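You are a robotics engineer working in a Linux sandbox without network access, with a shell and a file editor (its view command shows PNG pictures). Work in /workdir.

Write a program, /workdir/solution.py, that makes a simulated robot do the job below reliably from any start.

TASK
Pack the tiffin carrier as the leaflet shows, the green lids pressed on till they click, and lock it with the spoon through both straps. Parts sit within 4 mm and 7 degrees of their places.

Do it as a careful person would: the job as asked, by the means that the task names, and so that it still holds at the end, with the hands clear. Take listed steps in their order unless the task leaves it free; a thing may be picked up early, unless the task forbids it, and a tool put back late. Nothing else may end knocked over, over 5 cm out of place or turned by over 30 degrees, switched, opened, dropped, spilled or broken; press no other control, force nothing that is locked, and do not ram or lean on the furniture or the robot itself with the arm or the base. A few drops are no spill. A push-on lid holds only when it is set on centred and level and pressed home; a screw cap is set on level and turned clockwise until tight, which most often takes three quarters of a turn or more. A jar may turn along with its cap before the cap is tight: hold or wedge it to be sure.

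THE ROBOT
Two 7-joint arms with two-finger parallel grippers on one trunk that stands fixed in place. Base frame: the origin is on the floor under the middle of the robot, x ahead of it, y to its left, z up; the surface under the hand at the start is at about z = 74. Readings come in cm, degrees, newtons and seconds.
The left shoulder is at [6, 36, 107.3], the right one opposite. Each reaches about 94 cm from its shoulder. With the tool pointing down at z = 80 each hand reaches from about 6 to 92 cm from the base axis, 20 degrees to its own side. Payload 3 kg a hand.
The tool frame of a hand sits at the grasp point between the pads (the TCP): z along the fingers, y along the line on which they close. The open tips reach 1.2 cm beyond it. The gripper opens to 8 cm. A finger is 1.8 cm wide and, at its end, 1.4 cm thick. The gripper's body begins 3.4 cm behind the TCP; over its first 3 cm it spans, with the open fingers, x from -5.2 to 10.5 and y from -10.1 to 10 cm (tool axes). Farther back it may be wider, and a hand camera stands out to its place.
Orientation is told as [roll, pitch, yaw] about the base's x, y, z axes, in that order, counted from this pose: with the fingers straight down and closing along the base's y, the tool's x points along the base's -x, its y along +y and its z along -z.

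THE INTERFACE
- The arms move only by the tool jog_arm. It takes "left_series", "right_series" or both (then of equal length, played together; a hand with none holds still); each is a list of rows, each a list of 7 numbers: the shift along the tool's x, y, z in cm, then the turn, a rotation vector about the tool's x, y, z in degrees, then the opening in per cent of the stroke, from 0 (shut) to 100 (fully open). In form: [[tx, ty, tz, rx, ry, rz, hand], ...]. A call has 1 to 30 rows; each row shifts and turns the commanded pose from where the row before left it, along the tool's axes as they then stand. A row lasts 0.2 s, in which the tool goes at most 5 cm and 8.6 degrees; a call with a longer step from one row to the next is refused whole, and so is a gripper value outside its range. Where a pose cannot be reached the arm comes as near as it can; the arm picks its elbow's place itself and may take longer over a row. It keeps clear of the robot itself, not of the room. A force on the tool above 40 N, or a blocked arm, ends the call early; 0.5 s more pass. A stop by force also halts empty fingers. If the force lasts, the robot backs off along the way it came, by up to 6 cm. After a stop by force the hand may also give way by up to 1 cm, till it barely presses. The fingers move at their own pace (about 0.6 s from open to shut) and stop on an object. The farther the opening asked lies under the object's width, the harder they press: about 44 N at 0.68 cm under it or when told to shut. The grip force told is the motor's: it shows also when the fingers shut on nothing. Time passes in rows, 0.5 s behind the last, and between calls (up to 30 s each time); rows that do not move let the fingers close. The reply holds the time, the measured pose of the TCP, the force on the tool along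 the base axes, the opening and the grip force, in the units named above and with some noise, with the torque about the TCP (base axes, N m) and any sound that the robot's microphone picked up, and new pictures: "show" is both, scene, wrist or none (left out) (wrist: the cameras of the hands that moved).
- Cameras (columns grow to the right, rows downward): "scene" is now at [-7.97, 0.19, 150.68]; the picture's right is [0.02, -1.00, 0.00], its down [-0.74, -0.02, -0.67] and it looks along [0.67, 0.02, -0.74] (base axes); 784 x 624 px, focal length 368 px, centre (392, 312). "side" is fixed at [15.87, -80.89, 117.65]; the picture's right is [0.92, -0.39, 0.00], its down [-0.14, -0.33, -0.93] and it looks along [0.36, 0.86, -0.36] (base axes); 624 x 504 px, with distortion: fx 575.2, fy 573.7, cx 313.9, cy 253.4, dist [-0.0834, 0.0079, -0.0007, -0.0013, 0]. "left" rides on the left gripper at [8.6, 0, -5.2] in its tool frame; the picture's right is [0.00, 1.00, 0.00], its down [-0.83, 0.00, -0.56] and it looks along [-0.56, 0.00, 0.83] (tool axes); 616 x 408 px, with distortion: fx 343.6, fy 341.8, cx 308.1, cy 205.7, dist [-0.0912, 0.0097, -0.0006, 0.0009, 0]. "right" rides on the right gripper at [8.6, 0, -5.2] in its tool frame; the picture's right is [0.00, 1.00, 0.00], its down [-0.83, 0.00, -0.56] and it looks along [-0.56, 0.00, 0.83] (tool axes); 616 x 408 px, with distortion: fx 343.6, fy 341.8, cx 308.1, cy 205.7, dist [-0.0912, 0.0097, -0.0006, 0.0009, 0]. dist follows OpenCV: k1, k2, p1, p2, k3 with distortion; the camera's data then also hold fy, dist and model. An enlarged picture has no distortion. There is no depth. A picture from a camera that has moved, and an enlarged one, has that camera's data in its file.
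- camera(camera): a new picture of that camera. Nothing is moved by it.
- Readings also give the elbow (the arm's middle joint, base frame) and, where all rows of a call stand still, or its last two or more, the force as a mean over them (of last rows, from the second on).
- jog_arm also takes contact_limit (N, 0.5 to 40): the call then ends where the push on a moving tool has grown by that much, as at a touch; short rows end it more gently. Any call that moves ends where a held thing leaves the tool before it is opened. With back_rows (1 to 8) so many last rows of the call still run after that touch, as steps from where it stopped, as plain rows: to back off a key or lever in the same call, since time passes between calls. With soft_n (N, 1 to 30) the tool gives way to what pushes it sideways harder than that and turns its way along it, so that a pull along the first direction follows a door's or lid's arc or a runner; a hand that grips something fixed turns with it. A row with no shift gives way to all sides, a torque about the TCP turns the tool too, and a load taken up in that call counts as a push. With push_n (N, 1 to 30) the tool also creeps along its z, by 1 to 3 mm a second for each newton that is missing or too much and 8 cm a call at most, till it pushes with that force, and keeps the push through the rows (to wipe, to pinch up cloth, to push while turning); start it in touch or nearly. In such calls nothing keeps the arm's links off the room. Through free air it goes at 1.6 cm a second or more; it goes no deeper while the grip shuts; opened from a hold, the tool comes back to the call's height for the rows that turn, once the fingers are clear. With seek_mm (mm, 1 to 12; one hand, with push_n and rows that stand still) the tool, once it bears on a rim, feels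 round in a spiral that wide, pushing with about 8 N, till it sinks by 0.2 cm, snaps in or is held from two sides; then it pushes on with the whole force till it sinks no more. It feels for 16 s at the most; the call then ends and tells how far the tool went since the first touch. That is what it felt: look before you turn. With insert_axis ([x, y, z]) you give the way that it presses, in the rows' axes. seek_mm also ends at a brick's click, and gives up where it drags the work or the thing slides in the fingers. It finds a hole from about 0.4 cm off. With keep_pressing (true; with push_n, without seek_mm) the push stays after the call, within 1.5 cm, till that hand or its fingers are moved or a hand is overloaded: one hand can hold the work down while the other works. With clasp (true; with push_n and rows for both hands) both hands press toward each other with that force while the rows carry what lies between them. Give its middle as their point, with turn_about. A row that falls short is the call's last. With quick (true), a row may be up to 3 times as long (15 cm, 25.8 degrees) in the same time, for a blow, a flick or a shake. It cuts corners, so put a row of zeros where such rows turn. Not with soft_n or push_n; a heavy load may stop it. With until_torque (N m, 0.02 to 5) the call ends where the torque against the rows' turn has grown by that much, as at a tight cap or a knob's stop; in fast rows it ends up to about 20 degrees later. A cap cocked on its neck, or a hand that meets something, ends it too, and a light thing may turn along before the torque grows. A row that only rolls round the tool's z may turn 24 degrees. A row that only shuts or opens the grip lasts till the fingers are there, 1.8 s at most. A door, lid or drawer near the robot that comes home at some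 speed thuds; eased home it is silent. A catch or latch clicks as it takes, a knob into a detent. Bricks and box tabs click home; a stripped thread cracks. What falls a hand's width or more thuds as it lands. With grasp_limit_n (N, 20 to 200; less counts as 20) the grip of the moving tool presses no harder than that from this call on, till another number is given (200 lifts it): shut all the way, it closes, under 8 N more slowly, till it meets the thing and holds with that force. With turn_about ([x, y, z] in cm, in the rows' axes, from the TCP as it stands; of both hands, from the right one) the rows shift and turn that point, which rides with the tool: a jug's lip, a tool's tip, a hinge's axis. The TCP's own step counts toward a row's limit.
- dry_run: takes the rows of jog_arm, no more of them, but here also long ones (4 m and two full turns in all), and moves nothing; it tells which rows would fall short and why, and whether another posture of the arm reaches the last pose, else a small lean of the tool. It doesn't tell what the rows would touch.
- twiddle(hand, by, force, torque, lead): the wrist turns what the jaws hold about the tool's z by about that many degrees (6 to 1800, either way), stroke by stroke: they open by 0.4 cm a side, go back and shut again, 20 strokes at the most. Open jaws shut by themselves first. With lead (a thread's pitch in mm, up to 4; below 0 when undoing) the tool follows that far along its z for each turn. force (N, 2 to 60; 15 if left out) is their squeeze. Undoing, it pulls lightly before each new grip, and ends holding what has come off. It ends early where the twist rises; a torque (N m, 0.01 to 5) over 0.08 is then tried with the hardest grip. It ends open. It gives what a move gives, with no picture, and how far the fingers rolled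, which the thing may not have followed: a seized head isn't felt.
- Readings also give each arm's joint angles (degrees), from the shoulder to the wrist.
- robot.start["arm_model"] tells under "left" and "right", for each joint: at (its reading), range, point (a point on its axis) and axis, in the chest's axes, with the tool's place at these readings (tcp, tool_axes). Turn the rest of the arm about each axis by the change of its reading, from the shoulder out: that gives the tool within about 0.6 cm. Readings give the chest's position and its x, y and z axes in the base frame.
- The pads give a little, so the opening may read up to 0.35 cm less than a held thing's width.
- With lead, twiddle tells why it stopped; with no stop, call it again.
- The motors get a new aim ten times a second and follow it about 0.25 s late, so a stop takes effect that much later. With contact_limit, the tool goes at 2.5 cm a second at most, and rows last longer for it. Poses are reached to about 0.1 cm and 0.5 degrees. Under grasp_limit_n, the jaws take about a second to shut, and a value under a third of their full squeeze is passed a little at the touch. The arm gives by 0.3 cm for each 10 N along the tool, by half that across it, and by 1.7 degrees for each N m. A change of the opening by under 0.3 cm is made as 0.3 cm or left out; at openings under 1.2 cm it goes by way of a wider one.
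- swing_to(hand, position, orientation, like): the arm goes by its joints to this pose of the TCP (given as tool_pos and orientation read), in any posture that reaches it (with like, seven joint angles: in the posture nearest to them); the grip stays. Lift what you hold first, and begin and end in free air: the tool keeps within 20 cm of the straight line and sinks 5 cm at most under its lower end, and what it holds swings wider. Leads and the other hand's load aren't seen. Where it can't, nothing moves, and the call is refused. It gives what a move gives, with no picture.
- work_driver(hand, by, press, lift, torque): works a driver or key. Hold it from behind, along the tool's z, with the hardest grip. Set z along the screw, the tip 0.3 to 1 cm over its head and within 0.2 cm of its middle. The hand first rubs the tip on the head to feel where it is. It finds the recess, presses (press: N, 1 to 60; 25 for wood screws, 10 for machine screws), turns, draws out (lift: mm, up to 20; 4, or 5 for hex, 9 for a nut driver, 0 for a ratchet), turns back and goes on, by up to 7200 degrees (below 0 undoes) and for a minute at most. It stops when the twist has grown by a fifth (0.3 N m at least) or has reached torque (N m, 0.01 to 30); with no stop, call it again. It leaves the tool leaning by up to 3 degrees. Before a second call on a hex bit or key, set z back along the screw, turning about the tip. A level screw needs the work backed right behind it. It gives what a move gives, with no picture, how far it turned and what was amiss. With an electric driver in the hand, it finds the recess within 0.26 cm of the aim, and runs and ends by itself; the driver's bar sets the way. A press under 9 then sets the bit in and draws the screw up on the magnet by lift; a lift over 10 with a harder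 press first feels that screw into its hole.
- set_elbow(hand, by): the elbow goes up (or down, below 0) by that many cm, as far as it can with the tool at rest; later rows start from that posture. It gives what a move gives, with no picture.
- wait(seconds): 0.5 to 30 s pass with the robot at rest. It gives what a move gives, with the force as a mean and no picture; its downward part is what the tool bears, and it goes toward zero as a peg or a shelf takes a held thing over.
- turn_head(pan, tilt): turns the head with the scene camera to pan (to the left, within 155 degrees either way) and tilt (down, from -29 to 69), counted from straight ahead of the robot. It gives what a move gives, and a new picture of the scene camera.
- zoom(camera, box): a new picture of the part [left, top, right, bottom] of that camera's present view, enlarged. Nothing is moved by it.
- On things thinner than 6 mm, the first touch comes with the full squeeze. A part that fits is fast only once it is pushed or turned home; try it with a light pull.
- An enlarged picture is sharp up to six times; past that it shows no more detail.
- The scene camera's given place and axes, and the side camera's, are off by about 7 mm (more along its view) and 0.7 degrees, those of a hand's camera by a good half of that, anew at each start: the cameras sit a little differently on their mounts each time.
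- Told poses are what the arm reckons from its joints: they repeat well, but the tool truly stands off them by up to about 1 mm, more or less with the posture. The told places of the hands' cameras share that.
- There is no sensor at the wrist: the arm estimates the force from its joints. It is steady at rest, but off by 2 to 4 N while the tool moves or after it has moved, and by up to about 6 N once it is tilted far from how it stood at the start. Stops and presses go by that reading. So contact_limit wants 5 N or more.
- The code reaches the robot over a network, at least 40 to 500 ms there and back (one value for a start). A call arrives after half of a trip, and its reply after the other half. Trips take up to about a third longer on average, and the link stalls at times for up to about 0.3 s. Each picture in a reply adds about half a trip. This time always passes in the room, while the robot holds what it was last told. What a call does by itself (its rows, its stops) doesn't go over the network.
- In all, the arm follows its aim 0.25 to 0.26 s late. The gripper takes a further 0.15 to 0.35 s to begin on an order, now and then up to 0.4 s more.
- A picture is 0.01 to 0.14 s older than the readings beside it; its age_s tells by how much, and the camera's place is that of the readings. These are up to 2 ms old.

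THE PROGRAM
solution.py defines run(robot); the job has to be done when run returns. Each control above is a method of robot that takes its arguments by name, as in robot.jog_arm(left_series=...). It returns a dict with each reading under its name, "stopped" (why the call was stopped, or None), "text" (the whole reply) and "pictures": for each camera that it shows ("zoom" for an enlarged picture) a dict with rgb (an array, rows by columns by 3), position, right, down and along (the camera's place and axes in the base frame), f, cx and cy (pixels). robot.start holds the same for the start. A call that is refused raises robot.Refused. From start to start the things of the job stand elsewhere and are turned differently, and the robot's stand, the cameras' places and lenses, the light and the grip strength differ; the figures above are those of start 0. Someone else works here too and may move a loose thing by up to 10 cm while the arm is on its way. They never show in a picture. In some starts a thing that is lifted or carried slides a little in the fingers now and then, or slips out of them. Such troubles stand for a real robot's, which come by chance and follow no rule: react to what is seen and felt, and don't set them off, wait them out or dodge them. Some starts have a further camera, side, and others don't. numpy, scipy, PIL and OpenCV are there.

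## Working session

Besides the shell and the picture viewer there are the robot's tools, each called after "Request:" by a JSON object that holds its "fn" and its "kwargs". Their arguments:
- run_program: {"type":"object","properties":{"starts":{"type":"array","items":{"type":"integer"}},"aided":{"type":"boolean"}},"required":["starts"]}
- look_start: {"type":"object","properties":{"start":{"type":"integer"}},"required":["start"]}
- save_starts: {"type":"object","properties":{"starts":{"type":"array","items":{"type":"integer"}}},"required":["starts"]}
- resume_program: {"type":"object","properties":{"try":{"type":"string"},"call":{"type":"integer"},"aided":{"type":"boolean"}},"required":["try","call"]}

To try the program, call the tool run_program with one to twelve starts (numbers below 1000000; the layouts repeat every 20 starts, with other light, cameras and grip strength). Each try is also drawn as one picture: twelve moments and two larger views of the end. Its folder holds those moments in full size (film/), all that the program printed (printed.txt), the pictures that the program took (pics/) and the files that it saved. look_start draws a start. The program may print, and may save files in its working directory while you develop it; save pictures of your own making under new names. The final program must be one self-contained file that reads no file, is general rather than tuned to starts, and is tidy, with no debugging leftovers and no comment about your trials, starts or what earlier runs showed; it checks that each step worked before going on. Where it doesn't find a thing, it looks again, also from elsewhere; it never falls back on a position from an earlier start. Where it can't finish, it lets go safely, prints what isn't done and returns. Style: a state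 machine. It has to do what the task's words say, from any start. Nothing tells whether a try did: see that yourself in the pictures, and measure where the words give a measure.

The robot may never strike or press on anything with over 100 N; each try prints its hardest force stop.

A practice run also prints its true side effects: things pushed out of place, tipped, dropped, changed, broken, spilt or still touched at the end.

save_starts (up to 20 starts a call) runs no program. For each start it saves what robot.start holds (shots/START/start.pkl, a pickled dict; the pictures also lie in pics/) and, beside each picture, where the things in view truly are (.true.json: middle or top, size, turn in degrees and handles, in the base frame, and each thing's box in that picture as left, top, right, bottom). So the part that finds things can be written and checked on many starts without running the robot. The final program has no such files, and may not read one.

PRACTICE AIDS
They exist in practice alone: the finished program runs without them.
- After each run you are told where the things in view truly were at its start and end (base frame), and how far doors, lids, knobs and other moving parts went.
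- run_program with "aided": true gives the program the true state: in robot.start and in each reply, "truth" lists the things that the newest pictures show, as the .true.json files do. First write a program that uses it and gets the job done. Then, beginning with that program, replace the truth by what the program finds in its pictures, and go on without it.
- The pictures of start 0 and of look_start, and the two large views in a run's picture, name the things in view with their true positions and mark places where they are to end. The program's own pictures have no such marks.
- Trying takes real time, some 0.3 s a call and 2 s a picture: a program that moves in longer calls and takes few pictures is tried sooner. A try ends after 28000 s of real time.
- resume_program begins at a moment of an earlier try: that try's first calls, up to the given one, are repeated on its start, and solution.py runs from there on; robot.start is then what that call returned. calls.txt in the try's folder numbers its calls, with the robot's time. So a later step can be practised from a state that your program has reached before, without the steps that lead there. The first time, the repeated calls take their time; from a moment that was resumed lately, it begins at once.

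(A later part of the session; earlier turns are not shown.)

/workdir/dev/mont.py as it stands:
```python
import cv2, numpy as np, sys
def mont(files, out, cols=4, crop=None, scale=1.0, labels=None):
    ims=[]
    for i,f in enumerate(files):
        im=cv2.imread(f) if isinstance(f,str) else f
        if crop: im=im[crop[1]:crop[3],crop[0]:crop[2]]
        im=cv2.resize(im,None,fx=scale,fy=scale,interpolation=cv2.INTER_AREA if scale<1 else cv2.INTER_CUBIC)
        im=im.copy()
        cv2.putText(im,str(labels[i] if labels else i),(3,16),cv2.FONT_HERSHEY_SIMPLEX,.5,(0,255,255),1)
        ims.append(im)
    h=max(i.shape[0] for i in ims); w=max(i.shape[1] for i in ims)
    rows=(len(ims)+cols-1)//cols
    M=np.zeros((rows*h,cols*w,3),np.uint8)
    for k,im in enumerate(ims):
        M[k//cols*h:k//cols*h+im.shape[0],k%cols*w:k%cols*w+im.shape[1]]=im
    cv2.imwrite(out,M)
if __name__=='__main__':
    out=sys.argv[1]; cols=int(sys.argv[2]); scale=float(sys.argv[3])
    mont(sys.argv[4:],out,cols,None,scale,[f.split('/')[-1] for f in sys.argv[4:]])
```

```bash
cd /workdir && cat src/p3_arm.py src/p4_world.py
```

```text
# ---------------------------------------------------------------- the arms

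class Slipped(Exception):
    """What a hand held has left it."""


class Blocked(Exception):
    """A hand met something on a way that was thought to be free."""


class Link:
    """The robot, its latest readings and the number of clicks that it has heard."""

    def __init__(self, robot):
        self.robot = robot
        self.state = robot.start
        self.clicks = 0

    def call(self, control, **arguments):
        reply = getattr(self.robot, control)(**arguments)
        self.state = {**self.state, **reply}
        self.clicks += any(line.startswith("heard") and ("snap" in line or "click" in line)
                           for line in reply["text"].splitlines())
        return reply

    def picture(self, camera, middle=None, span=None):
        """A camera's picture, or the enlarged part around a pixel."""
        if middle is None:
            return self.call("camera", camera=camera)["pictures"][camera]
        size = np.array(self.robot.start["pictures"][camera]["rgb"].shape[1::-1])
        half = size * span / 2
        middle = np.clip(middle, half, size - half)
        corners = [int(value) for value in (*(middle - half), *(middle + half))]
        return self.call("zoom", camera=camera, box=corners)["pictures"]["zoom"]


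class Arm:
    def __init__(self, link, side):
        self.link, self.side = link, side
        self.sign = 1 if side == "left" else -1
        self.opening, self.loaded = 8.0, False
        self.mount = np.eye(4)
        start = link.robot.start
        model = start["arm_model"][side]
        chest = shift(*start["chest position"])
        chest[:3, :3] = np.array(start["chest axes"]).T
        self.home = np.array(model["at"], float)
        self.limits = np.array(model["range"], float)
        self.points = apply(chest, model["point"])
        self.axes = unit(np.array(model["axis"]) @ chest[:3, :3].T)
        tool = shift(*model["tcp"])
        tool[:3, :3] = Rotation.from_matrix(np.array(model["tool_axes"]).T).as_matrix()
        self.tool = chest @ tool

    def reading(self, name):
        return self.link.state[f"{self.side}_{name}"]

    @property
    def pose(self):
        pose = shift(*self.reading("tool_pos"))
        pose[:3, :3] = Rotation.from_euler("xyz", self.reading("orientation"), True).as_matrix()
        return pose @ DOWN

    @property
    def width(self):
        return self.reading("width")

    @property
    def holds(self):
        return self.reading("gripper_force") > 1.0 and self.width > 0.12

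    def look(self, target=None, hiders=()):
        """The view of the hand's camera, enlarged around a target if one is given."""
        hiders = [*fingers(self.pose, self.width), *hiders]
        if target is None:
            return View(self.link.picture(self.side), self.mount, hiders)
        middle = Camera(self.pose @ LENS, self.mount).project(target)[0]
        return View(self.link.picture(self.side, middle, 0.5), self.mount, hiders)

    def azimuth(self, pose):
        x, y = pose[:2, 3] - self.points[0, :2]
        return np.degrees(np.arctan2(y, x))

    def split(self, pose, near=None):
        """Position, yaw and tilt of a pose; the yaw is the one by near, else by the wrist's middle."""
        if near is None:
            near = self.azimuth(pose) + self.sign * self.limits[6].mean()
        level = pose @ DOWN
        yaw = near + wrap(yaw_of(level) - near)
        return np.r_[pose[:3, 3], yaw, turn_of(turn(z=-yaw) @ level)]

    def chain(self, angles):
        """The joints' points and axes, and the tool's pose, at these joint angles."""
        pose, points, axes = np.eye(4), [], []
        for point, axis, angle in zip(self.points, self.axes, angles - self.home):
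            points.append(pose[:3, :3] @ point + pose[:3, 3])
            axes.append(pose[:3, :3] @ axis)
            step = turn(*(axis * angle))
            step[:3, 3] = point - step[:3, :3] @ point
            pose = pose @ step
        return np.array(points), np.array(axes), pose @ self.tool

    def solve(self, pose):
        """Joint angles that give the pose with the elbow as high as may be, or None."""
        low, high = (self.limits + (3, -3)).T
        angles = np.array([-self.sign * self.azimuth(pose), 10, 0, 110, 0, 60, 0], float)
        angles[6] = self.sign * (self.split(pose)[3] - self.azimuth(pose))
        for _ in range(40):
            angles = np.clip(angles, low, high)
            points, axes, tool = self.chain(angles)
            error = np.r_[pose[:3, 3] - tool[:3, 3], 0.5 * turn_of(pose @ inverse(tool)),
                          -0.01 * angles[2]]
            slope = np.vstack([np.radians(np.cross(axes, tool[:3, 3] - points)).T, 0.5 * axes.T,
                               0.01 * np.eye(7)[2]])
            for _ in range(2):
                step = np.linalg.solve(slope.T @ slope + 1e-5 * np.eye(7), slope.T @ error)
                slope[:, (angles <= low) & (step < 0) | (angles >= high) & (step > 0)] = 0.0
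            if np.abs(step).max() < 0.5:
                return angles if np.abs(error[:6]).max() < 0.4 else None
            angles = angles + step * min(1.0, 20.0 / np.abs(step).max())
        return None

    def links(self, angles):
        """Points along the middle of the wrist and the forearm."""
        points, axes, _ = self.chain(angles)
        wrist = points[5] + np.outer((-6, 0, 6), axes[5])
        return np.vstack([wrist, np.linspace(points[5], points[3], 6)[1:]])

    def body(self, hand):
        """Points on the hand and the forearm, with the hand at that pose."""
        points = [apply(hand, PALM.room), *(finger.room for finger in fingers(hand, self.width))]
        angles = self.solve(hand)
        if angles is not None:
            points += [middle + box(*[(-4.0, 4.0)] * 3) for middle in self.links(angles)]
        return np.vstack(points)

    def strain(self, pose, obstacles):
        """How awkward the pose is for the arm: 0 is easy, and infinity cannot be done."""
        angles = self.solve(pose)
        if angles is None or abs(angles[2]) > 80:
            return np.inf
        tall = obstacles[obstacles[:, 2] > pose[2, 3] + 6]
        if len(tall) and np.linalg.norm(tall[:, None] - self.links(angles), axis=2).min() < 7.0:
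            return np.inf
        spare = np.minimum(angles - self.limits[:, 0], self.limits[:, 1] - angles)
        return (abs(angles[2]) / 80 + np.maximum(1 - spare / 25, 0).sum()
                + max(0.0, 70 - angles[3]) / 30)

    def jog(self, rows, **options):
        grip = 100.0 * self.opening / 8.0
        series = [[*map(float, row), grip] for row in rows]
        reply = self.link.call("jog_arm", **{self.side + "_series": series}, **options)
        if self.loaded and not self.holds:
            self.loaded = False
            raise Slipped
        return reply["stopped"]

    def grip(self, opening):
        self.opening, self.loaded = opening, False
        self.jog(np.zeros((3, 6)))

    def move(self, *goals, step=3.5, swing=None, **options):
        """Goes straight from goal to goal, and tells whether nothing stopped it.

        It turns the short way, but on the leg numbered swing the way that the wrist allows.
        What is held level at both ends of a leg stays level along it."""
        here = self.split(self.pose, self.azimuth(self.pose)
                          + self.sign * self.reading("joint angles")[6])
        stops = [here]
        for leg, goal in enumerate(goals):
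            stops.append(self.split(goal, None if leg == swing else stops[-1][3]))
        stops = stops[1:]
        for _ in range(12):
            path = list(legs([here, *stops], step))
            last = len(path) <= 28
            batch = path if last else path[:min(len(path) - 1, 30)]
            poses = [self.pose] + [upright(s[:3], s[3]) @ turn(*s[4:]) @ DOWN for _, s in batch]
            moves = [inverse(a) @ b for a, b in zip(poses, poses[1:])]
            rows = [np.r_[move[:3, 3], turn_of(move)] for move in moves]
            stopped = self.jog(rows + [np.zeros(6)] * (2 * last), **options)
            if stopped and "left the tool" not in stopped:
                return False
            if last and not stopped:
                return True
            done = int(np.argmin([self.miss(pose) for pose in poses[1:]])) if stopped else -1
            here, stops = self.split(self.pose, batch[done][1][3]), stops[batch[done][0]:]
        return False

    def travel(self, goal):
        """Goes to the goal over the top of everything."""
        start = self.pose
        over = [raised(pose, max(pose[2, 3], CRUISE)) for pose in (start, goal)]
        if not self.move(*over, swing=1):
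            raise Blocked
        self.lift_elbow()
        if goal[2, 3] < CRUISE and not self.move(goal, step=2.5):
            raise Blocked

    def park(self):
        """Goes out of the way of the other arm and of the head's camera."""
        place = hand_pose((32, 62 * self.sign, CRUISE + 5))
        if self.miss(place) > 3.0:
            self.travel(place)

    def miss(self, goal):
        """How far the hand is from the goal; a degree counts as 0.15 cm."""
        error = inverse(goal) @ self.pose
        return max(np.linalg.norm(error[:3, 3]), 0.15 * np.linalg.norm(turn_of(error)))

    def settle(self, goal):
        """Goes to a goal close by as exactly as it can, and tells whether it is there."""
        for _ in range(3):
            if self.miss(goal) < 0.045 or not self.move(goal, step=1.5):
                break
        return self.miss(goal) < 0.25

    def feel(self, goal, limit=6.0):
        """Goes on till the goal or till it is held up, gently at the end; returns what is missing."""
        way = goal[:3, 3] - self.pose[:3, 3]
        missing, way = np.linalg.norm(way), unit(way)
        for _ in range(4):
            free = missing < 1.5 or self.move(shift(*-way) @ goal, step=0.5, contact_limit=limit)
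            free = free and self.move(goal, step=0.2, contact_limit=limit)
            before, missing = missing, (goal[:3, 3] - self.pose[:3, 3]) @ way
            if free or missing < 0.3 or missing > before - 0.2:
                break
        return missing

    def lift_elbow(self):
        """Brings the elbow back up where turns of the wrist have swung it out."""
        angles = self.solve(self.pose)
        if angles is not None:
            sunk = self.chain(angles)[0][3, 2] - self.reading("elbow")[2]
            if sunk > 2.0:
                self.link.call("set_elbow", hand=self.side, by=float(sunk))


def legs(stops, step):
    """The numbers of the legs between the stops, and the steps along them."""
    for leg, (here, there) in enumerate(zip(stops, stops[1:])):
        change = there - here
        count = max(np.linalg.norm(change[:3]) / step,
                    (abs(change[3]) + np.linalg.norm(change[4:])) / 8.0, 1.0)
        for part in np.linspace(0, 1, int(np.ceil(count)) + 1)[1:]:
            yield leg, here + part * change


# ---------------------------------------------------------------- what is where

FOUND = 0.35
SPOON_REST = 0.9
KINDS = (*FIXTURES, "rice tin", "tiffin lid", "chutney pot", "green lid", "empty tin", "carrier",
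         "inner plate", "handle", "spoon", "idli")


class World:
    """The fixtures, the loose parts and the carrier, each where it was last seen."""

    def __init__(self):
        self.things = []
        self.carrier = Thing("carrier", shift(z=TABLE), Stack([Thing("frame", np.eye(4))]))

    def named(self, *names):
        return [thing for thing in self.things if thing.name in names]

    def others(self, *but):
        """The things that can hide something."""
        return [thing for thing in self.things if thing not in but and thing.name not in TRAYS]

    def obstacles(self, *but):
        rooms = [thing.room for thing in self.things if thing not in but]
        return np.vstack([np.zeros((0, 3)), *rooms])

    def floor(self, pose):
        """The height of the tray or the table under a pose."""
        for tray in self.named(*TRAYS):
            if np.abs(inverse(tray.pose) @ pose)[:2, 3].max() < 15.5:
                return TRAY_FLOOR
        return TABLE

    def in_carrier(self, thing):
        return thing.pose[2, 3] > TABLE + 2.5 or (
            thing is not self.carrier and gap(thing.pose, self.carrier.pose) < 4.0)

    def levels(self, thing):
        """The heights at which the thing may stand."""
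        if self.in_carrier(thing):
            return [thing.pose[2, 3]]
        floor = self.floor(thing.pose)
        return [floor + SPOON_REST, floor] if thing.name == "spoon" else [floor]

    def pack(self, part):
        self.carrier.shape = Stack([*self.carrier.shape.parts, part])

    def forget(self, thing):
        self.things = [other for other in self.things if other is not thing]

    def find(self, views, name, count=1):
        """Adds up to count things of a kind that the views show, and tells whether it did."""
        if name == "carrier":
            seed = self.carrier
        elif name in FIXTURES:
            seed = Thing(name, upright((0, 0, TABLE), -90))
        else:
            seed = Thing(name, shift(z=TRAY_FLOOR + SPOON_REST * (name == "spoon")))
        others = self.named(*TRAYS) if name in TRAYS else self.others()
        found = []
        for likeness, thing in detect(views, seed, others):
            apart = all(gap(thing.pose, other.pose) > 3.5 for other in (*others, *found))
            if apart and likeness > FOUND and len(found) < count:
                found.append(thing)
        if found and name == "carrier":
            self.carrier.pose, found = found[0].pose, [self.carrier]
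        self.things += found
        return bool(found)

    def locate(self, view, thing, hiders=(), radius=1.0):
        """Corrects a thing's pose if the view shows it close by, and tells whether it does."""
        others = [*self.others(thing), *hiders]
        match = max((refine(view, thing.at(raised(thing.pose, z)), others, radius)
                     for z in self.levels(thing)), key=lambda match: match.likeness)
        if match.likeness > FOUND:
            thing.pose = match.thing.pose
        return match.likeness > FOUND

    def follow(self, view, thing):
        """Looks all over the view for a thing that has been moved, and tells whether it is there."""
        known = self.things
        self.forget(thing)
        if self.find([view], thing.name):
            return True
        self.things = known
        return False

    def vantage(self, arm, pose, wanted, held=()):
        """The hand's pose, shifted sideways to where its camera sees the wanted things best."""
        def sight(hand):
            hiders = [*fingers(hand, arm.opening), *(part.at(hand @ part.pose) for part in held)]
            camera = Camera(hand @ LENS, arm.mount, hiders)
            shares = [camera.share(thing, self.others(thing)) for thing in wanted]
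            return min(shares) + np.mean(shares) - 0.005 * gap(hand, pose)

        hands = [shift(*offset) @ pose for offset in grid((-10, 10), (-10, 10), 5.0)]
        obstacles = self.obstacles()
        return next((hand for hand in sorted(hands, key=sight, reverse=True)
                     if arm.strain(hand, obstacles) < 2.0), pose)


def fit_free(sightings, thing, others, starts, spread=(0.3, 4.0)):
    """Fits a part that may be tilted, from each start in turn till one fits well."""
    slack, tilt = spread
    freedom = [slack] * 3 + [tilt, tilt, 2.0 if thing.shape.period else 0.01]
    best = 0.0, thing.pose
    for start in starts:
        trial = thing.at(start.copy())
        matches = fit([(view, trial) for view in sightings], {trial: freedom}, others, (), (10, 5, 3))
        likeness = np.mean([match.likeness for match in matches])
        if likeness > best[0] + 0.02:
            best = likeness, trial.pose
        if likeness > 0.62:
            break
    return best
```

```bash
cd /workdir && cat src/p5_plan.py dev/wrap.py dev/build.sh dev/vis.py
```

```text
# ---------------------------------------------------------------- planning

def hold(on, at=(0, 0, 0), lean=0.0, roll=0.0):
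    """The hand's pose in a part's frame that puts the tool's point `at` on the part's point `on`."""
    pose = hand_pose((0, 0, 0), 0.0, lean, roll)
    pose[:3, 3] = np.array(on) - pose[:3, :3] @ at
    return pose


class Handling(NamedTuple):
    """How a kind of part is taken and put in.

    wide, tight and loose are the openings for taking it, holding it and letting it go; width is
    what the jaws read with it. drop is the height over its place at which it is let go.
    A guided part runs along the straps on its way down."""
    holds: list
    wide: float
    tight: float
    width: float
    loose: float
    drop: float
    guided: bool = False


TIN = Handling([hold((0, y, 4.9)) for y in (-5.33, 5.33)], 2.4, 0.0, 0.34, 1.6, -0.1, True)
HANDLING = {
    "rice tin": TIN,
    "empty tin": TIN,
    "inner plate": Handling([hold((0, 0, 0.9), (-0.3, 0, 0.7), -1.5)], 3.4, 0.0, 1.67, 2.4, 0.0),
    "chutney pot": Handling([hold((0, 0, 2.6), (0.62, 0, 0.55), 9.5, roll) for roll in (-5.5, 5.5)],
                            5.4, 3.6, 3.91, 4.35, 0.15),
    "green lid": Handling([hold((0, 0, 1.1), (0.55, 0, 0.63), 15)], 6.0, 4.3, 4.56, 5.0, 0.7),
    "idli": Handling([hold((0, 0, 1.1), (0.4, 0, 0.75), 17)], 6.0, 4.25, 4.3, 4.75, 0.8),
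    "tiffin lid": Handling([hold((0, 0, 2.3), lean=lean) for lean in (0, 15)],
                           4.0, 0.0, 2.28, 3.4, -0.1, True),
    "handle": Handling([hold((0, 0, BAR + 0.3))], 3.4, 0.0, 1.46, 3.0, -0.05, True),
    "spoon": Handling([hold((0, 0, 0.73), (0, 0, 0.4), lean) for lean in (-18, -9, 0)],
                      4.2, 0.0, 2.82, 4.2, 0.0),
}
PRESS = hold((0, 0, 1.1), (-0.8, 0, 1.2), 14)


class Step(NamedTuple):
    """A part, the part that it goes on, its height in the carrier and its way from the middle."""
    name: str
    base: str
    height: float
    seat: float = 0.0


STEPS = [
    Step("rice tin", "frame", 0.4),
    Step("inner plate", "rice tin", 3.2),
    Step("empty tin", "frame", 5.0),
    *[Step("chutney pot", "empty tin", 5.6, SEAT)] * 2,
    *[Step("green lid", "chutney pot", 7.8)] * 2,
    Step("empty tin", "frame", 9.6),
    *[Step("idli", "empty tin", 10.2, SEAT)] * 2,
    Step("tiffin lid", "empty tin", 14.2),
    Step("handle", "frame", SHOULDER),
    Step("spoon", "frame", 16.78, -9.7),
]
SPOON_WAY = 16.0


class Plan(NamedTuple):
    """An arm takes a thing, turned by twist, with a hold, to a place in the carrier's frame.

    take and put tell how hard the two ends are."""
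    take: float
    put: float
    arm: Arm
    thing: Thing
    twist: np.ndarray
    hold: np.ndarray
    place: np.ndarray


def twists(name):
    """The turns that leave a part as it was."""
    return [turn(z=angle) for angle in np.arange(0.0, 360.0, SHAPES[name].period or 15.0)]


def entry(name, place):
    """Where a part is held before it goes to its place."""
    return place @ shift(x=-SPOON_WAY) if name == "spoon" else raised(place, STRAP_TOP + 0.7)


def free_seats(parts, step):
    """For each free seat of the step, the poses in which the part may sit there."""
    bases = [part.pose for part in parts if part.name == step.base]
    for base, side in itertools.product(bases, (0, 180) if step.seat else (0,)):
        spot = raised(base @ turn(z=side) @ shift(x=step.seat), step.height)
        taken = any(np.linalg.norm(part.pose[:3, 3] - spot[:3, 3]) < 1.0
                    for part in parts if part.name == step.name)
        if not taken and base[2, 3] > bases[-1][2, 3] - 1.0:
            yaw = yaw_of(spot) if SHAPES[step.name].period else 0.0
            yield [upright(spot[:3, 3], yaw) @ twist for twist in twists(step.name)]


def easiest(arm, ways, opening, obstacles):
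    """The cost and the number of the easiest of the ways; each is a list of hand poses."""
    rooms = [min(clearance(hand, opening, obstacles) for hand in way) for way in ways]
    best = np.inf, 0
    for index in np.argsort(rooms)[::-1]:
        cost = 8.0 * np.exp(-rooms[index] / 0.4)
        if rooms[index] < -0.15 or cost > best[0] - 0.05:
            break
        hands = *ways[index], raised(ways[index][-1], CRUISE)
        best = min(best, (cost + max(arm.strain(hand, obstacles) for hand in hands), index))
    return best


def best_plan(arms, world, step):
    """The easiest way to do the step, or else to lift its part; None if there is none.

    Of two seats, the harder one comes first, while there is still a choice of parts."""
    handling, carrier = HANDLING[step.name], world.carrier
    seats = list(free_seats(carrier.shape.parts, step))
    misplaced = [thing for thing in world.named(step.name) if world.in_carrier(thing)]
    opening = handling.loose if misplaced else handling.wide
    turns = twists(step.name)
    plans = [[] for _ in seats]
    for arm, grasp in itertools.product(arms, handling.holds):
        takes = []
        for thing in misplaced or world.named(step.name):
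            ways = [[thing.pose @ twist @ grasp] for twist in turns]
            cost, index = easiest(arm, ways, opening, world.obstacles(thing))
            cost += 0.03 * max(0.0, -arm.sign * (thing.pose[1, 3] - carrier.pose[1, 3]))
            takes.append((cost, thing, turns[index]))
        take, thing, twist = min(takes, key=lambda option: option[0])
        for options, places in zip(plans, seats) if take < np.inf else ():
            ways = [[carrier.pose @ pose @ grasp
                     for pose in (shift(z=handling.drop) @ place, entry(step.name, place))]
                    for place in places]
            put, index = easiest(arm, ways, handling.loose, world.obstacles(*misplaced))
            options.append(Plan(take, put, arm, thing, twist, grasp, places[index]))

    def cost(plan):
        return plan.take + min(plan.put, 100.0)

    best = sorted((min(options, key=cost) for options in plans if options), key=cost)
    best = [plan for plan in best if plan.put < np.inf] or best
    return next(iter(best if step.name == "spoon" else best[::-1]), None)


def press_pose(arms, world, lid):
    """The arm and the hand's pose that press a lid best, or None."""
    ways = [[upright(lid.pose[:3, 3], yaw_of(world.carrier.pose)) @ twist @ PRESS]
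            for twist in twists(lid.name)]
    options = [(*easiest(arm, ways, 0.0, world.obstacles()), arm) for arm in arms]
    cost, index, arm = min(options, key=lambda option: option[0] + 0.3 * (option[2] is not arms[0]))
    return (arm, ways[index][0]) if cost < np.inf else None


def resting_place(arm, world, name, in_hand, near):
    """A free pose on or between the trays, close to near, where the arm can put a part down."""
    trays = np.vstack([tray.room for tray in world.named(*TRAYS)] or [np.zeros((1, 3))])
    obstacles = world.obstacles()
    taken = cKDTree(obstacles[:, :2])
    spots = grid(*np.c_[trays.min(axis=0) + 5, trays.max(axis=0) - 5][:2], 2.0)
    for spot in sorted(spots, key=lambda spot: gap(shift(*spot), near)):
        for yaw in range(0, 360, 45):
            pose = upright(spot + (0, 0, world.floor(shift(*spot))), yaw_of(near) + yaw)
            hand = pose @ inverse(in_hand)
            if (taken.query(apply(pose, SHAPES[name].room[::5])[:, :2])[0].min() > 3.0
                    and clearance(hand, HANDLING[name].wide, obstacles) > 1.0
                    and arm.strain(hand, obstacles) < 1.5):
                return pose
    return None


def side_look(helper, holder, world, spoon, way):
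    """Where the other arm sees the spoon's tip from the side, clear of the holder's way; or None."""
    obstacles = np.vstack([world.obstacles(), spoon.room, *map(holder.body, way)])
    hiders = [Thing("palm", way[0], PALM), *fingers(way[0], holder.width)]
    tip = apply(spoon.pose, SPOON_TIP)
    options = []
    for distance, slope, aside in itertools.product((27, 35), (20, 32), range(0, 360, 15)):
        aslant = np.cos(np.radians(aside)) ** 2
        hand = look_pose(tip, distance, yaw_of(spoon.pose) + aside, slope)
        room = clearance(hand, helper.width, obstacles, 6.0) if aslant < 0.8 else 0.0
        strain = helper.strain(hand, obstacles) if room > 3.5 else np.inf
        if strain < np.inf:
            share = Camera(hand @ LENS, helper.mount, hiders).share(spoon, world.others())
            options.append((strain + 2 * aslant + distance / 20 + slope / 30 - 0.3 * room - 2 * share
                            + gap(hand, shift(*helper.points[0])) / 50, hand))
    return min(options, key=lambda option: option[0], default=(0, None))[1]


# ======== dev wrapper ========
import pickle, time, traceback, os, sys
cv2.setNumThreads(1)
_N={'tin tray':'tin tray','lunch tray':'lunch tray','tiffin leaflet':'leaflet','tiffin carrier frame':'carrier','rice tin':'rice tin','small inner plate':'inner plate','empty tiffin tin':'empty tin','tiffin lid':'tiffin lid','tiffin handle':'handle','long locking spoon':'spoon','chutney pot':'chutney pot','small white idli':'idli','green pot lid':'green lid'}
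_log=open('log.txt','w',buffering=1); _J={}; _calls=[0]; _dump=open('fits.pkl','wb')
def L(*a): print(*a,file=_log)
def r2(x,n=2): return str(np.round(np.asarray(x,float),n).tolist()).replace(' ','')
def _truth(thing):
    best=None
    for t in _J['job'].link.state.get('truth') or []:
        if _N.get(t['name'])==thing.name:
            c=apply(thing.pose,(7.55,0,0) if thing.name=='spoon' else (0,0,0))
            d=np.r_[c[:2]-t['centre'][:2],thing.pose[2,3]-t['foot_top_z'][0]]
            if best is None or np.linalg.norm(d)<np.linalg.norm(best[0]): best=d,t
    if best is None: return ''
    p=thing.shape.period
    return 'err%s yaw%s Ttilt%s'%(r2(best[0]),round(wrap(2*(yaw_of(thing.pose)-best[1]['yaw']))/2,1) if p else '',best[1]['tilt'])
def _pack(t): return (t.name,t.pose.copy(),[_pack(p) for p in t.shape.parts] if isinstance(t.shape,Stack) else None)
_call=Link.call
def call(self,control,**a):
    r=_call(self,control,**a); _calls[0]+=1
    for p in r.get('pictures',{}).values(): p['file']='%03d_%s'%(_calls[0],'zoom' if control=='zoom' else a.get('camera'))
    extra=[l for l in r['text'].split('\n') if l.startswith('heard')]
    if r.get('stopped') or extra:
        s='left' if 'left_series' in a else 'right'
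        L('     #%d'%_calls[0],control,(r.get('stopped') or '')[:90],extra,'F',r.get(s+'_wrist_force'),r.get(s+'_tool_pos'))
    return r
Link.call=call
_vi=View.__init__
def vi(self,picture,mount,hiders=()):
    _vi(self,picture,mount,hiders); self.file=picture.get('file')
View.__init__=vi
def _rec(tag,views,thing,others,start,score):
    pickle.dump(dict(tag=tag,state=_J.get('state'),views=[(v.file,v.mount.copy(),[_pack(h) for h in v.hiders]) for v in views],thing=_pack(thing),others=[_pack(o) for o in others],start=start,score=score,truth=_J['job'].link.state.get('truth')),_dump); _dump.flush()
_refine=refine; _last={}
def refine(view,thing,others,*a,**k):
    m=_refine(view,thing,others,*a,**k); _last.setdefault('m',[]).append(m); return m
_locate=World.locate
def locate(self,view,thing,hiders=(),radius=1.0):
    old=thing.pose.copy(); _last['m']=[]; ok=_locate(self,view,thing,hiders,radius); m=max(_last['m'],key=lambda m:m.likeness)
    d=inverse(old)@m.thing.pose
    L('   loc',view.file,thing.name,'L%.2f q%.2f n%d'%(m.likeness,m.quality,m.count),'d',r2(d[:3,3]),round(yaw_of(d),1),_truth(m.thing),'' if ok else 'NOT FOUND')
    _rec('loc',[view],m.thing,m.others,old,m.likeness); return ok
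World.locate=locate
_find=World.find
def find(self,views,name,count=1):
    n=len(self.things); ok=_find(self,views,name,count); _last['m']=[]
    L('   find',name,[r2(t.pose[:2,3],1)+' '+_truth(t) for t in self.things[n:]],[round(s,2) for s,_ in _last['det'][:4]]); return ok
World.find=find
_detect=detect
def detect(*a):
    _last['det']=_detect(*a); return _last['det']
_ff=fit_free
def fit_free(views,thing,others,starts,*a):
    s,p=_ff(views,thing,others,starts,*a); d=inverse(starts[0])@p
    L('   free',[v.file for v in views],thing.name,'L%.2f'%s,'d',r2(d[:3,3]),r2(turn_of(d),1),_truth(thing.at(p)))
    _rec('free',views,thing.at(p.copy()),others,starts[0].copy(),s); return s,p
_feel=Arm.feel
def feel(self,goal,*a):
    m=_feel(self,goal,*a); L('   feel %.2f'%m,'miss %.2f'%self.miss(goal),'F',self.reading('wrist_force')); return m
Arm.feel=feel
_grip=Arm.grip
def grip(self,o):
    _grip(self,o); L('   grip',o,self.width,self.reading('gripper_force'),'F',self.reading('wrist_force'))
Arm.grip=grip
_travel=Arm.travel
def travel(self,goal):
    _travel(self,goal)
    if self.miss(goal)>.3 or abs(self.reading('joint angles')[2])>30: L('   travel miss %.2f'%self.miss(goal),r2(goal[:3,3],0),r2(self.reading('joint angles'),0))
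Arm.travel=travel
_bp=best_plan
def best_plan(*a):
    p=_bp(*a)
    if p: L('   plan',p.arm.side,'take %.1f put %.1f'%(p.take,p.put),r2(p.thing.pose[:3,3],1),'yaw',round(yaw_of(p.thing.pose@p.twist)),'place',r2(p.place[:3,3]),round(yaw_of(p.place)))
    return p
best_plan.__doc__=None
def _state(name):
    f=getattr(Job,name)
    def g(self):
        _J['job']=self; _J['state']=name
        L('#%d t=%.0f cpu=%.0f'%(_calls[0],self.link.state['time'],time.process_time()),name.upper(),self.todo[0].name if self.todo else '')
        if name in('search','unjam','set_aside','recover','back_off','give_up') or self.visits[getattr(self,name)]>2: print(name,self.todo[0].name if self.todo else '','#%d'%_calls[0],end='; ')
        if name=='choose' and not self.visits[self.approach] and (SKIP and len(STEPS)-len(self.todo)>=SKIP): return None
        return f(self)
    setattr(Job,name,g)
SKIP=0
for _n in 'survey calibrate search choose approach grasp lift set_aside carry align lower aim_spoon thread unjam release inspect press recover back_off finish give_up'.split():
    if hasattr(Job,_n): _state(_n)
_run=run
def run(robot):
    try: _run(robot)
    except Exception: print(traceback.format_exc()[-900:]); L(traceback.format_exc())
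    j=_J['job']; print('t=%.0f cpu=%.0f calls=%d'%(j.link.state['time'],time.process_time(),_calls[0])); _log.close(); _dump.close()
#!/bin/bash
cd /workdir; cat src/p*.py > solution.py; [ "$1" = final ] || cat dev/wrap.py >> solution.py; python3 -m py_compile solution.py && wc -l solution.py
import pickle,glob,time,sys
import numpy as np, cv2
G={}
for f in sorted(glob.glob('/workdir/src/p*.py')): exec(compile(open(f).read(),f,'exec'),G)
globals().update({k:v for k,v in G.items() if not k.startswith('__')})
NAMES={'tin tray':'tin tray','lunch tray':'lunch tray','tiffin leaflet':'leaflet','tiffin carrier frame':'frame','rice tin':'rice tin','small inner plate':'inner plate','empty tiffin tin':'empty tin','tiffin lid':'tiffin lid','tiffin handle':'handle','long locking spoon':'spoon','chutney pot':'chutney pot','small white idli':'idli','green pot lid':'green lid'}
def true_things(TT):
    out=[]
    for t in TT or []:
        if t['name'] not in NAMES: continue
        n=NAMES[t['name']]; z=t['foot_top_z'][0]
        p=upright((*t['centre'][:2],z),t['yaw'])
        if n=='spoon': p=p@shift(7.6,0,0)@turn(z=180)
        th=Thing(n,p); th.tilt=t['tilt']; out.append(th)
    return out
def draw(view,things,scale=1,others=(),crop=None):
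    im=np.uint8(np.clip(view.rgb*200,0,255))[:,:,::-1].copy()
    im=cv2.resize(im,None,fx=scale,fy=scale,interpolation=cv2.INTER_CUBIC); allp=[]
    for t in things:
        m=Match(view,t,[o for o in [*things,*others] if o is not t],3)
        if not m.count: continue
        px=view.project(m.points)[0]; w=m.pull(np.zeros(m.count),1.2)[1]; allp.append(px)
        for p,k in zip(px,w):
            cv2.circle(im,tuple(np.int32(((p+.5)*scale-.5)*16)),14 if scale<2 else 20,(255,80,0) if k>.5 else (0,0,255),-1,cv2.LINE_AA,4)
        cv2.putText(im,'%.2f'%m.quality,tuple(np.int32(px.mean(0)*scale)),0,.5,(0,255,255),1)
    if crop and allp:
        p=np.vstack(allp)*scale; a=np.maximum(p.min(0)-crop,0).astype(int); b=(p.max(0)+crop).astype(int); im=im[a[1]:b[1],a[0]:b[0]]
    return im
sys.path.insert(0,'/workdir/dev')
from mont import mont
def shots(run): return pickle.load(open(run+'/shots.pkl','rb'))
RUNS=sorted(f[:-10] for f in glob.glob('/workdir/runs/01[23]_*/shots.pkl'))
```

```bash
cd /workdir && cat src/p6_job.py
```

```text
# ---------------------------------------------------------------- the state machine

VISITS = 9
SLIDES = [nudge((x, 0, z, 0, tilt, 0)) for x, z, tilt in (
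    (0, 0, 0), (0, 0.5, 0), (0, 0, 7), (0, 0, -7), (0.5, 0, 0), (-0.5, 0, 0), (0, 0.5, 14),
    (0, 0.5, -14))]
FEELERS = [(0, 0), (0, 0), (0.15, 0), (-0.15, 0), (0, 0.25), (0, -0.25), (0.3, 0), (-0.3, 0)]


class Job:
    """Each state is a method that does its piece of the work and returns the next state."""

    def __init__(self, robot):
        self.link = Link(robot)
        self.arms = [Arm(self.link, side) for side in ("left", "right")]
        self.world = World()
        self.head_mount, self.calibrated = np.eye(4), False
        self.todo = list(STEPS)
        self.visits = collections.Counter()
        self.plan = self.in_hand = self.origin = self.last_seen = self.side_mount = None
        self.clicks = 0

    def run(self):
        state = self.survey
        while state is not None:
            self.visits[state] += 1
            if self.visits[state] > VISITS:
                state = self.give_up
            try:
                state = state()
            except Slipped:
                state = self.recover
            except (Blocked, self.link.robot.Refused):
                state = self.back_off

    # ---- what the states share

    @property
    def step(self):
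        return self.todo[0]

    @property
    def handling(self):
        return HANDLING[self.step.name]

    @property
    def arm(self):
        return self.plan.arm

    @property
    def held(self):
        return Thing(self.step.name, self.arm.pose @ self.in_hand)

    def other(self, arm):
        return self.arms[arm is self.arms[0]]

    def hand_for(self, pose):
        """The hand's pose that gives the held part a pose in the carrier's frame.

        After jams it feels around that pose, across the way in."""
        tight, wide = FEELERS[self.visits[self.unjam] % len(FEELERS)]
        feeler = shift(0, wide, tight) if self.step.name == "spoon" else shift(tight, wide, 0)
        return self.world.carrier.pose @ feeler @ pose @ inverse(self.in_hand)

    def overview(self):
        """The head's whole view and enlarged parts of it, with the arms out of the way."""
        for arm in self.arms:
            arm.park()
        whole = View(self.link.picture("scene"), self.head_mount)
        middles = whole.project(box((52,), (24, -8, -40), (TABLE + 3,)))[0]
        return whole, [View(self.link.picture("scene", middle, 0.34), self.head_mount)
                       for middle in middles]

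    def look_down(self, arm, target, distance, aside, slope):
        """The hand camera's view of a point from over everything, or None if it cannot get there."""
        heading = arm.azimuth(shift(*target)) + arm.sign * aside
        obstacles = self.world.obstacles()
        for extra in (0, 3, 6, 9):
            hand = look_pose(target, distance + extra, heading, slope)
            if (hand[2, 3] > TABLE + 23 and clearance(hand, arm.width, obstacles) > 2.5
                    and arm.strain(hand, obstacles) < 2.0):
                self.other(arm).park()
                arm.travel(hand)
                return arm.look()
        return None

    def take_bearings(self):
        """Measures the held part and the carrier in one view; tells whether the part can go in."""
        arm, world, name = self.arm, self.world, self.step.name
        view, hand = arm.look(), arm.pose
        starts = [hand @ slide @ self.in_hand for slide in SLIDES]
        likeness, pose = fit_free([view], self.held, [world.carrier], starts)
        if likeness < FOUND and name != "spoon":
            return False
        if not self.handling.guided:
            meant = hand @ inverse(self.plan.hold)
            if tilt_of(inverse(meant) @ pose) > 12:
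                return False
            pose[:3, :3] = meant[:3, :3]
        if name != "spoon":
            self.in_hand = inverse(hand) @ pose
        view.hiders = [*view.hiders, self.held]
        if not (world.locate(view, world.carrier) or world.follow(view, world.carrier)):
            world.forget(world.carrier)
            return False
        goal = self.hand_for(shift(z=self.handling.drop) @ self.plan.place)
        obstacles = world.obstacles()
        return (clearance(goal, self.handling.loose, obstacles) > -0.3
                and arm.strain(goal, obstacles) < np.inf)

    # ---- finding things

    def survey(self):
        """Takes stock of the table with the head's camera."""
        whole, parts = self.overview()
        wanted = collections.Counter([*FIXTURES, "carrier", *(step.name for step in self.todo)])
        self.world.things = []
        for name in KINDS:
            if wanted[name]:
                self.world.find([whole] if name in FIXTURES else parts, name, wanted[name])
        self.head_view = whole
        return self.choose if self.calibrated else self.calibrate

    def calibrate(self):
        """Finds out how the cameras sit, from views all round the parts on each side."""
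        world, offsets, seen = self.world, [], []
        loose = world.named(*HANDLING)
        middle = np.mean([thing.pose[1, 3] for thing in world.named("carrier") or loose] or [0.0])
        for arm in self.arms:
            group = [thing for thing in loose if arm.sign * (thing.pose[1, 3] - middle) > 0]
            if len(group) < 2:
                return self.survey
            target = np.mean([thing.pose[:3, 3] for thing in group], axis=0) + (0, 0, 2)
            views = [self.look_down(arm, target, 30, aside, slope)
                     for aside, slope in ((90, 75), (10, 60), (-80, 75), (-170, 70))]
            views = [view for view in views if view]
            offsets.append(sweep(views[0], Thing("group", np.eye(4), Stack(group)), (), 5.0))
            for thing in group:
                thing.pose = offsets[-1] @ thing.pose
            group = [thing for thing in group if world.locate(views[0], thing, radius=1.8)]
            fit(list(itertools.product(views, group)), {thing: standing(thing) for thing in group},
                world.others(), [(arm.mount, [0.4] * 6)], (12, 8, 4, 2))
            seen += group
        view = self.head_view
        self.head_mount[:] = inverse(view.told) @ np.mean(offsets, axis=0) @ view.pose
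        fit([(view, thing) for thing in seen], {}, (), [(self.head_mount, [0.7] * 6)], (8, 4, 2))
        self.calibrated = True
        return self.survey

    def search(self):
        """Looks for what is missing: where it was, with the head, and all over the table."""
        name = self.step.name if self.world.named("carrier") else "carrier"
        return self.choose if any(self.world.find(views, name) for views in self.sights()) \
            else self.give_up

    def sights(self):
        def from_above(place, *asides):
            arm = self.arms[int(place[1] < 0)]
            views = (self.look_down(arm, place, 36, aside, 75) for aside in asides)
            return ([view] for view in views if view)

        if self.last_seen is not None:
            yield from from_above(raised(self.last_seen, TABLE)[:3, 3], 0, -90)
        yield self.overview()[1]
        for y, x in itertools.product((-50, -25, 0, 25, 50), (45, 70)):
            yield from from_above(np.array([x, y, TABLE]), 0)

    # ---- taking a part

    def choose(self):
        """Picks the part, the arm and the hold for the next step."""
        if not self.todo:
            return self.finish
        needed = sum(step.name == self.step.name for step in self.todo)
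        if not self.world.named("carrier") or len(self.world.named(self.step.name)) < needed:
            return self.search
        self.plan = best_plan(self.arms, self.world, self.step)
        return self.approach if self.plan else self.survey

    def approach(self):
        """Looks at the part and its neighbours from high up, and at the part from close by."""
        arm, world, thing = self.arm, self.world, self.plan.thing
        inside = world.in_carrier(thing)
        arm.opening = self.handling.loose if inside else self.handling.wide
        self.other(arm).park()
        near = [other for other in world.others(thing) if other.name != "leaflet" and not inside
                and gap(other.pose, thing.pose) < (24 if other is world.carrier else 15)]
        wanted = [thing, *(other for other in near if other is world.carrier)]
        arm.travel(world.vantage(arm, raised(self.grasp_pose(), CRUISE), wanted))
        view, moved = arm.look(), False
        for other in (thing, *near):
            if view.share(other, world.others(other)) > 0.5 and not world.locate(view, other):
                moved |= world.follow(view, other)
        if moved:
            return self.choose
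        if not inside:
            arm.travel(shift(z=8) @ self.grasp_pose())
            if not world.locate(arm.look(), thing):
                self.last_seen = thing.pose
                world.forget(thing)
                return self.choose
        return self.grasp

    def grasp_pose(self):
        """The planned hold on the part where it is now, with the finger tips off the floor."""
        hand = self.plan.thing.pose @ self.plan.twist @ self.plan.hold
        tips = apply(hand, box((-0.9, 0.9), (-3.5, 3.5), (1.2,)))[:, 2].min()
        return shift(z=max(0.0, self.world.floor(hand) + 0.12 - tips)) @ hand

    def grasp(self):
        """Feels its way down around the part, and checks that the jaws shut on it."""
        arm, thing, hand = self.arm, self.plan.thing, self.grasp_pose()
        inside = self.world.in_carrier(thing)
        above = raised(hand, CRUISE - 4) if inside else shift(z=3.0) @ hand
        if arm.settle(above) and arm.feel(hand) < 0.4:
            arm.grip(self.handling.tight)
            if arm.holds and abs(arm.width - self.handling.width) < 0.35:
                arm.loaded = True
                self.in_hand = inverse(arm.pose) @ thing.pose @ self.plan.twist
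                self.origin = self.origin if inside else thing.pose @ self.plan.twist
                self.world.forget(thing)
                return self.lift
            arm.grip(self.handling.loose if inside else self.handling.wide)
        arm.move(raised(arm.pose, CRUISE), step=1.5)
        return self.choose

    def lift(self):
        """Takes the part up, or out the way it went in."""
        arm, held = self.arm, self.held
        out = shift(z=4.0) @ held.pose
        if self.world.in_carrier(held):
            carrier = self.world.carrier.pose
            out = carrier @ entry(held.name, inverse(carrier) @ held.pose)
        arm.move(out @ inverse(self.in_hand), step=0.8)
        self.clicks = self.link.clicks
        return self.carry if self.plan.put < np.inf else self.set_aside

    def set_aside(self):
        """Puts the part back, or down where both arms reach it, to be taken anew."""
        arm, name = self.arm, self.step.name
        pose = self.origin
        if self.plan.put == np.inf or arm.strain(pose @ inverse(self.in_hand),
                                                 self.world.obstacles()) == np.inf:
            pose = resting_place(arm, self.world, name, self.in_hand, upright((50, 0, 0), yaw_of(pose)))
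        if pose is None:
            return self.give_up
        self.put_down(pose)
        return self.choose

    def put_down(self, pose):
        arm, hand = self.arm, pose @ inverse(self.in_hand)
        self.other(arm).park()
        arm.travel(shift(z=6.0) @ hand)
        arm.feel(hand)
        arm.grip(self.handling.wide)
        self.world.things.append(Thing(self.step.name, pose))
        arm.move(raised(arm.pose, CRUISE), step=2.0)

    # ---- putting it in

    def carry(self):
        """Brings the part over the carrier, and looks whether that still stands where it did."""
        arm, world = self.arm, self.world
        over = raised(self.hand_for(entry(self.step.name, self.plan.place)), CRUISE)
        arm.travel(world.vantage(arm, over, [world.carrier], [Thing(self.step.name, self.in_hand)]))
        return self.align if self.take_bearings() else self.set_aside

    def align(self):
        """Lines the part up with its way in, till a look leaves nothing to correct."""
        way_in = entry(self.step.name, self.plan.place)
        if self.arm.pose[2, 3] > CRUISE - 1:
            self.arm.travel(self.hand_for(way_in))
        if self.step.name == "spoon":
            return self.aim_spoon
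        for _ in range(3):
            self.arm.settle(self.hand_for(way_in))
            if not self.take_bearings():
                return self.set_aside
            if self.arm.miss(self.hand_for(way_in)) < 0.3:
                break
        return self.lower if self.arm.settle(self.hand_for(way_in)) else self.set_aside

    def lower(self):
        """Takes the part down, and feels whether it gets to its place."""
        arm, handling, place = self.arm, self.handling, self.plan.place
        halt = raised(place, STRAP_TOP - 0.7 if handling.guided else place[2, 3] + handling.drop + 2)
        if arm.feel(self.hand_for(halt)) > 0.3:
            return self.unjam
        if not handling.guided:
            if not self.take_bearings():
                return self.unjam
            arm.settle(self.hand_for(halt))
        missing = arm.feel(self.hand_for(shift(z=handling.drop) @ place))
        return self.release if missing + min(handling.drop, 0.0) < 0.3 else self.unjam

    def aim_spoon(self):
        """Measures the spoon against the carrier with both hands' cameras, and corrects its aim."""
        arm, helper, world = self.arm, self.other(self.arm), self.world
        way_in = entry("spoon", self.plan.place)
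        way = [self.hand_for(way_in), self.hand_for(self.plan.place)]
        arm.settle(way[0])
        lookout = side_look(helper, arm, world, self.held, way)
        if lookout is None:
            return self.set_aside
        if helper.miss(lookout) > 3.0:
            helper.travel(lookout)
        for _ in range(3):
            self.side_mount = helper.mount.copy()
            view = self.side_view(apply(self.held.pose, SPOON_TIP))
            match = fit([(view, world.carrier)], {}, [self.held], [(view.mount, [0.2] * 6)],
                        (12, 6, 3))[0]
            starts = [arm.pose @ turn(y=tilt) @ self.in_hand for tilt in (0, 1.5, -1.5, 3, -3, 5, -5)]
            likeness, pose = fit_free([view, arm.look()], self.held, [world.carrier], starts,
                                      (0.15, 1.5))
            if min(match.quality, likeness) < FOUND:
                helper.park()
                return self.carry
            self.in_hand = inverse(arm.pose) @ pose
            error = arm.miss(self.hand_for(way_in))
            arm.settle(self.hand_for(way_in))
            if error < 0.12:
                break
        return self.thread

    def side_view(self, target):
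        arm = self.arm
        view = self.other(arm).look(target, [Thing("palm", arm.pose, PALM),
                                             *fingers(arm.pose, arm.width)])
        view.mount = self.side_mount
        return view

    def thread(self):
        """Slides the spoon through the straps, and watches at each that it pushes nothing along."""
        arm, carrier, place = self.arm, self.world.carrier, self.plan.place
        home = self.step.seat + SPOON_TIP[0]
        for tip in (-STRAP + 0.8, STRAP + 0.8):
            if arm.feel(self.hand_for(place @ shift(x=tip - home))) > 0.3:
                return self.unjam
            hole = (0, 0, np.mean(HOLE))
            view, trial = self.side_view(apply(carrier.pose, hole)), carrier.at(carrier.pose.copy())
            fit([(view, trial)], {trial: [0.5, 0.05, 0.05, 0.1, 2.0, 0.3]}, [self.held], (), (20, 8, 3))
            if abs(apply(inverse(carrier.pose) @ trial.pose, hole)[0]) > 0.35:
                return self.unjam
        return self.release if arm.feel(self.hand_for(place)) < 0.25 else self.unjam

    def unjam(self):
        """Takes a part that did not get to its place back out, for another go."""
        carrier, held = self.world.carrier.pose, self.held
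        way = entry(held.name, self.plan.place)[:3, 3] - (inverse(carrier) @ held.pose)[:3, 3]
        axis = self.plan.place[:3, 0 if held.name == "spoon" else 2]
        self.arm.move(shift(*carrier[:3, :3] @ axis * (way @ axis)) @ self.arm.pose, step=0.6)
        return self.align

    def release(self):
        arm = self.arm
        arm.grip(self.handling.loose)
        self.other(arm).park()
        arm.move(shift(z=3.0) @ arm.pose, step=0.5)
        arm.move(raised(arm.pose, CRUISE), step=2.0)
        return self.inspect

    def inspect(self):
        """Looks whether the part sits in its place; if it does, the step is done."""
        arm, world, carrier, name = self.arm, self.world, self.world.carrier, self.step.name
        part = Thing(name, carrier.pose @ self.plan.place)
        arm.opening = 8.0
        self.other(arm).park()
        arm.travel(world.vantage(arm, raised(part.pose @ self.plan.hold, CRUISE), [part, carrier]))
        view = arm.look()
        if not world.locate(view, carrier, [part]):
            world.follow(view, carrier)
        place = carrier.pose @ self.plan.place
        starts = [place, sweep(view, part.at(place), [carrier], 1.5),
                  sweep(view, part.at(shift(z=1) @ place), [carrier], 4.0)]
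        likeness, pose = fit_free([view], part, [carrier], starts)
        self.last_seen = place
        if likeness < FOUND:
            return self.choose
        error = inverse(place) @ pose
        pressed = name != "green lid" or self.link.clicks > self.clicks
        if (gap(error, np.eye(4)) > 0.4 or abs(error[2, 3]) > (0.4 if pressed else 0.8)
                or tilt_of(error) > 7):
            world.things.append(part.at(pose))
            return self.choose
        part.pose = place
        fit([(view, part)], {part: standing(part, 0.2, 1.0)}, [carrier], (), (6, 3))
        if not pressed:
            self.lid = part
            return self.press
        world.pack(part.at(inverse(carrier.pose) @ part.pose))
        self.todo.pop(0)
        self.visits.clear()
        return self.choose

    def press(self):
        """Presses the lid with the shut fingers, harder each time, and listens for its click."""
        choice = press_pose([self.arm, self.other(self.arm)], self.world, self.lid)
        if choice is None:
            return self.give_up
        arm, hand = choice
        self.other(arm).park()
        arm.opening = 0.0
        arm.travel(raised(hand, TABLE + STRAP_TOP + 3))
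        arm.settle(raised(hand, TABLE + STRAP_TOP + 3))
        arm.feel(shift(z=1.0) @ hand)
        for limit in (8, 18, 30):
            if self.link.clicks == self.clicks:
                arm.move(shift(z=-0.04 * limit) @ hand, step=0.15, contact_limit=limit)
        arm.move(shift(z=2.0) @ hand, step=0.5)
        arm.move(raised(hand, CRUISE), step=2.0)
        return self.inspect

    # ---- troubles and ends

    def recover(self):
        """After a slip, looks for the part where it must have fallen."""
        arm, self.last_seen = self.arm, self.held.pose
        arm.grip(self.handling.loose)
        arm.move(raised(arm.pose, max(arm.pose[2, 3], CRUISE)), step=1.5)
        over_carrier = gap(self.last_seen, self.world.carrier.pose) < 6.0
        return self.inspect if over_carrier else self.choose

    def back_off(self):
        """After a blocked or refused move, lifts the hands and goes on from what can be seen."""
        for arm in self.arms:
            if arm.pose[2, 3] < CRUISE:
                arm.move(raised(arm.pose, CRUISE), step=1.0)
        return self.carry if any(arm.loaded for arm in self.arms) else self.survey

    def finish(self):
        for arm in self.arms:
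            arm.park()
        print("The carrier is packed and locked.")

    def give_up(self):
        """Puts down what is held, clears the hands and tells what is left."""
        try:
            if self.plan and self.arm.loaded:
                self.put_down(self.origin)
            for arm in self.arms:
                arm.park()
        except (Slipped, Blocked, self.link.robot.Refused):
            print("The hands could not be cleared.")
        print("Not done:", ", ".join(step.name for step in self.todo) or "nothing")


def run(robot):
    Job(robot).run()
```

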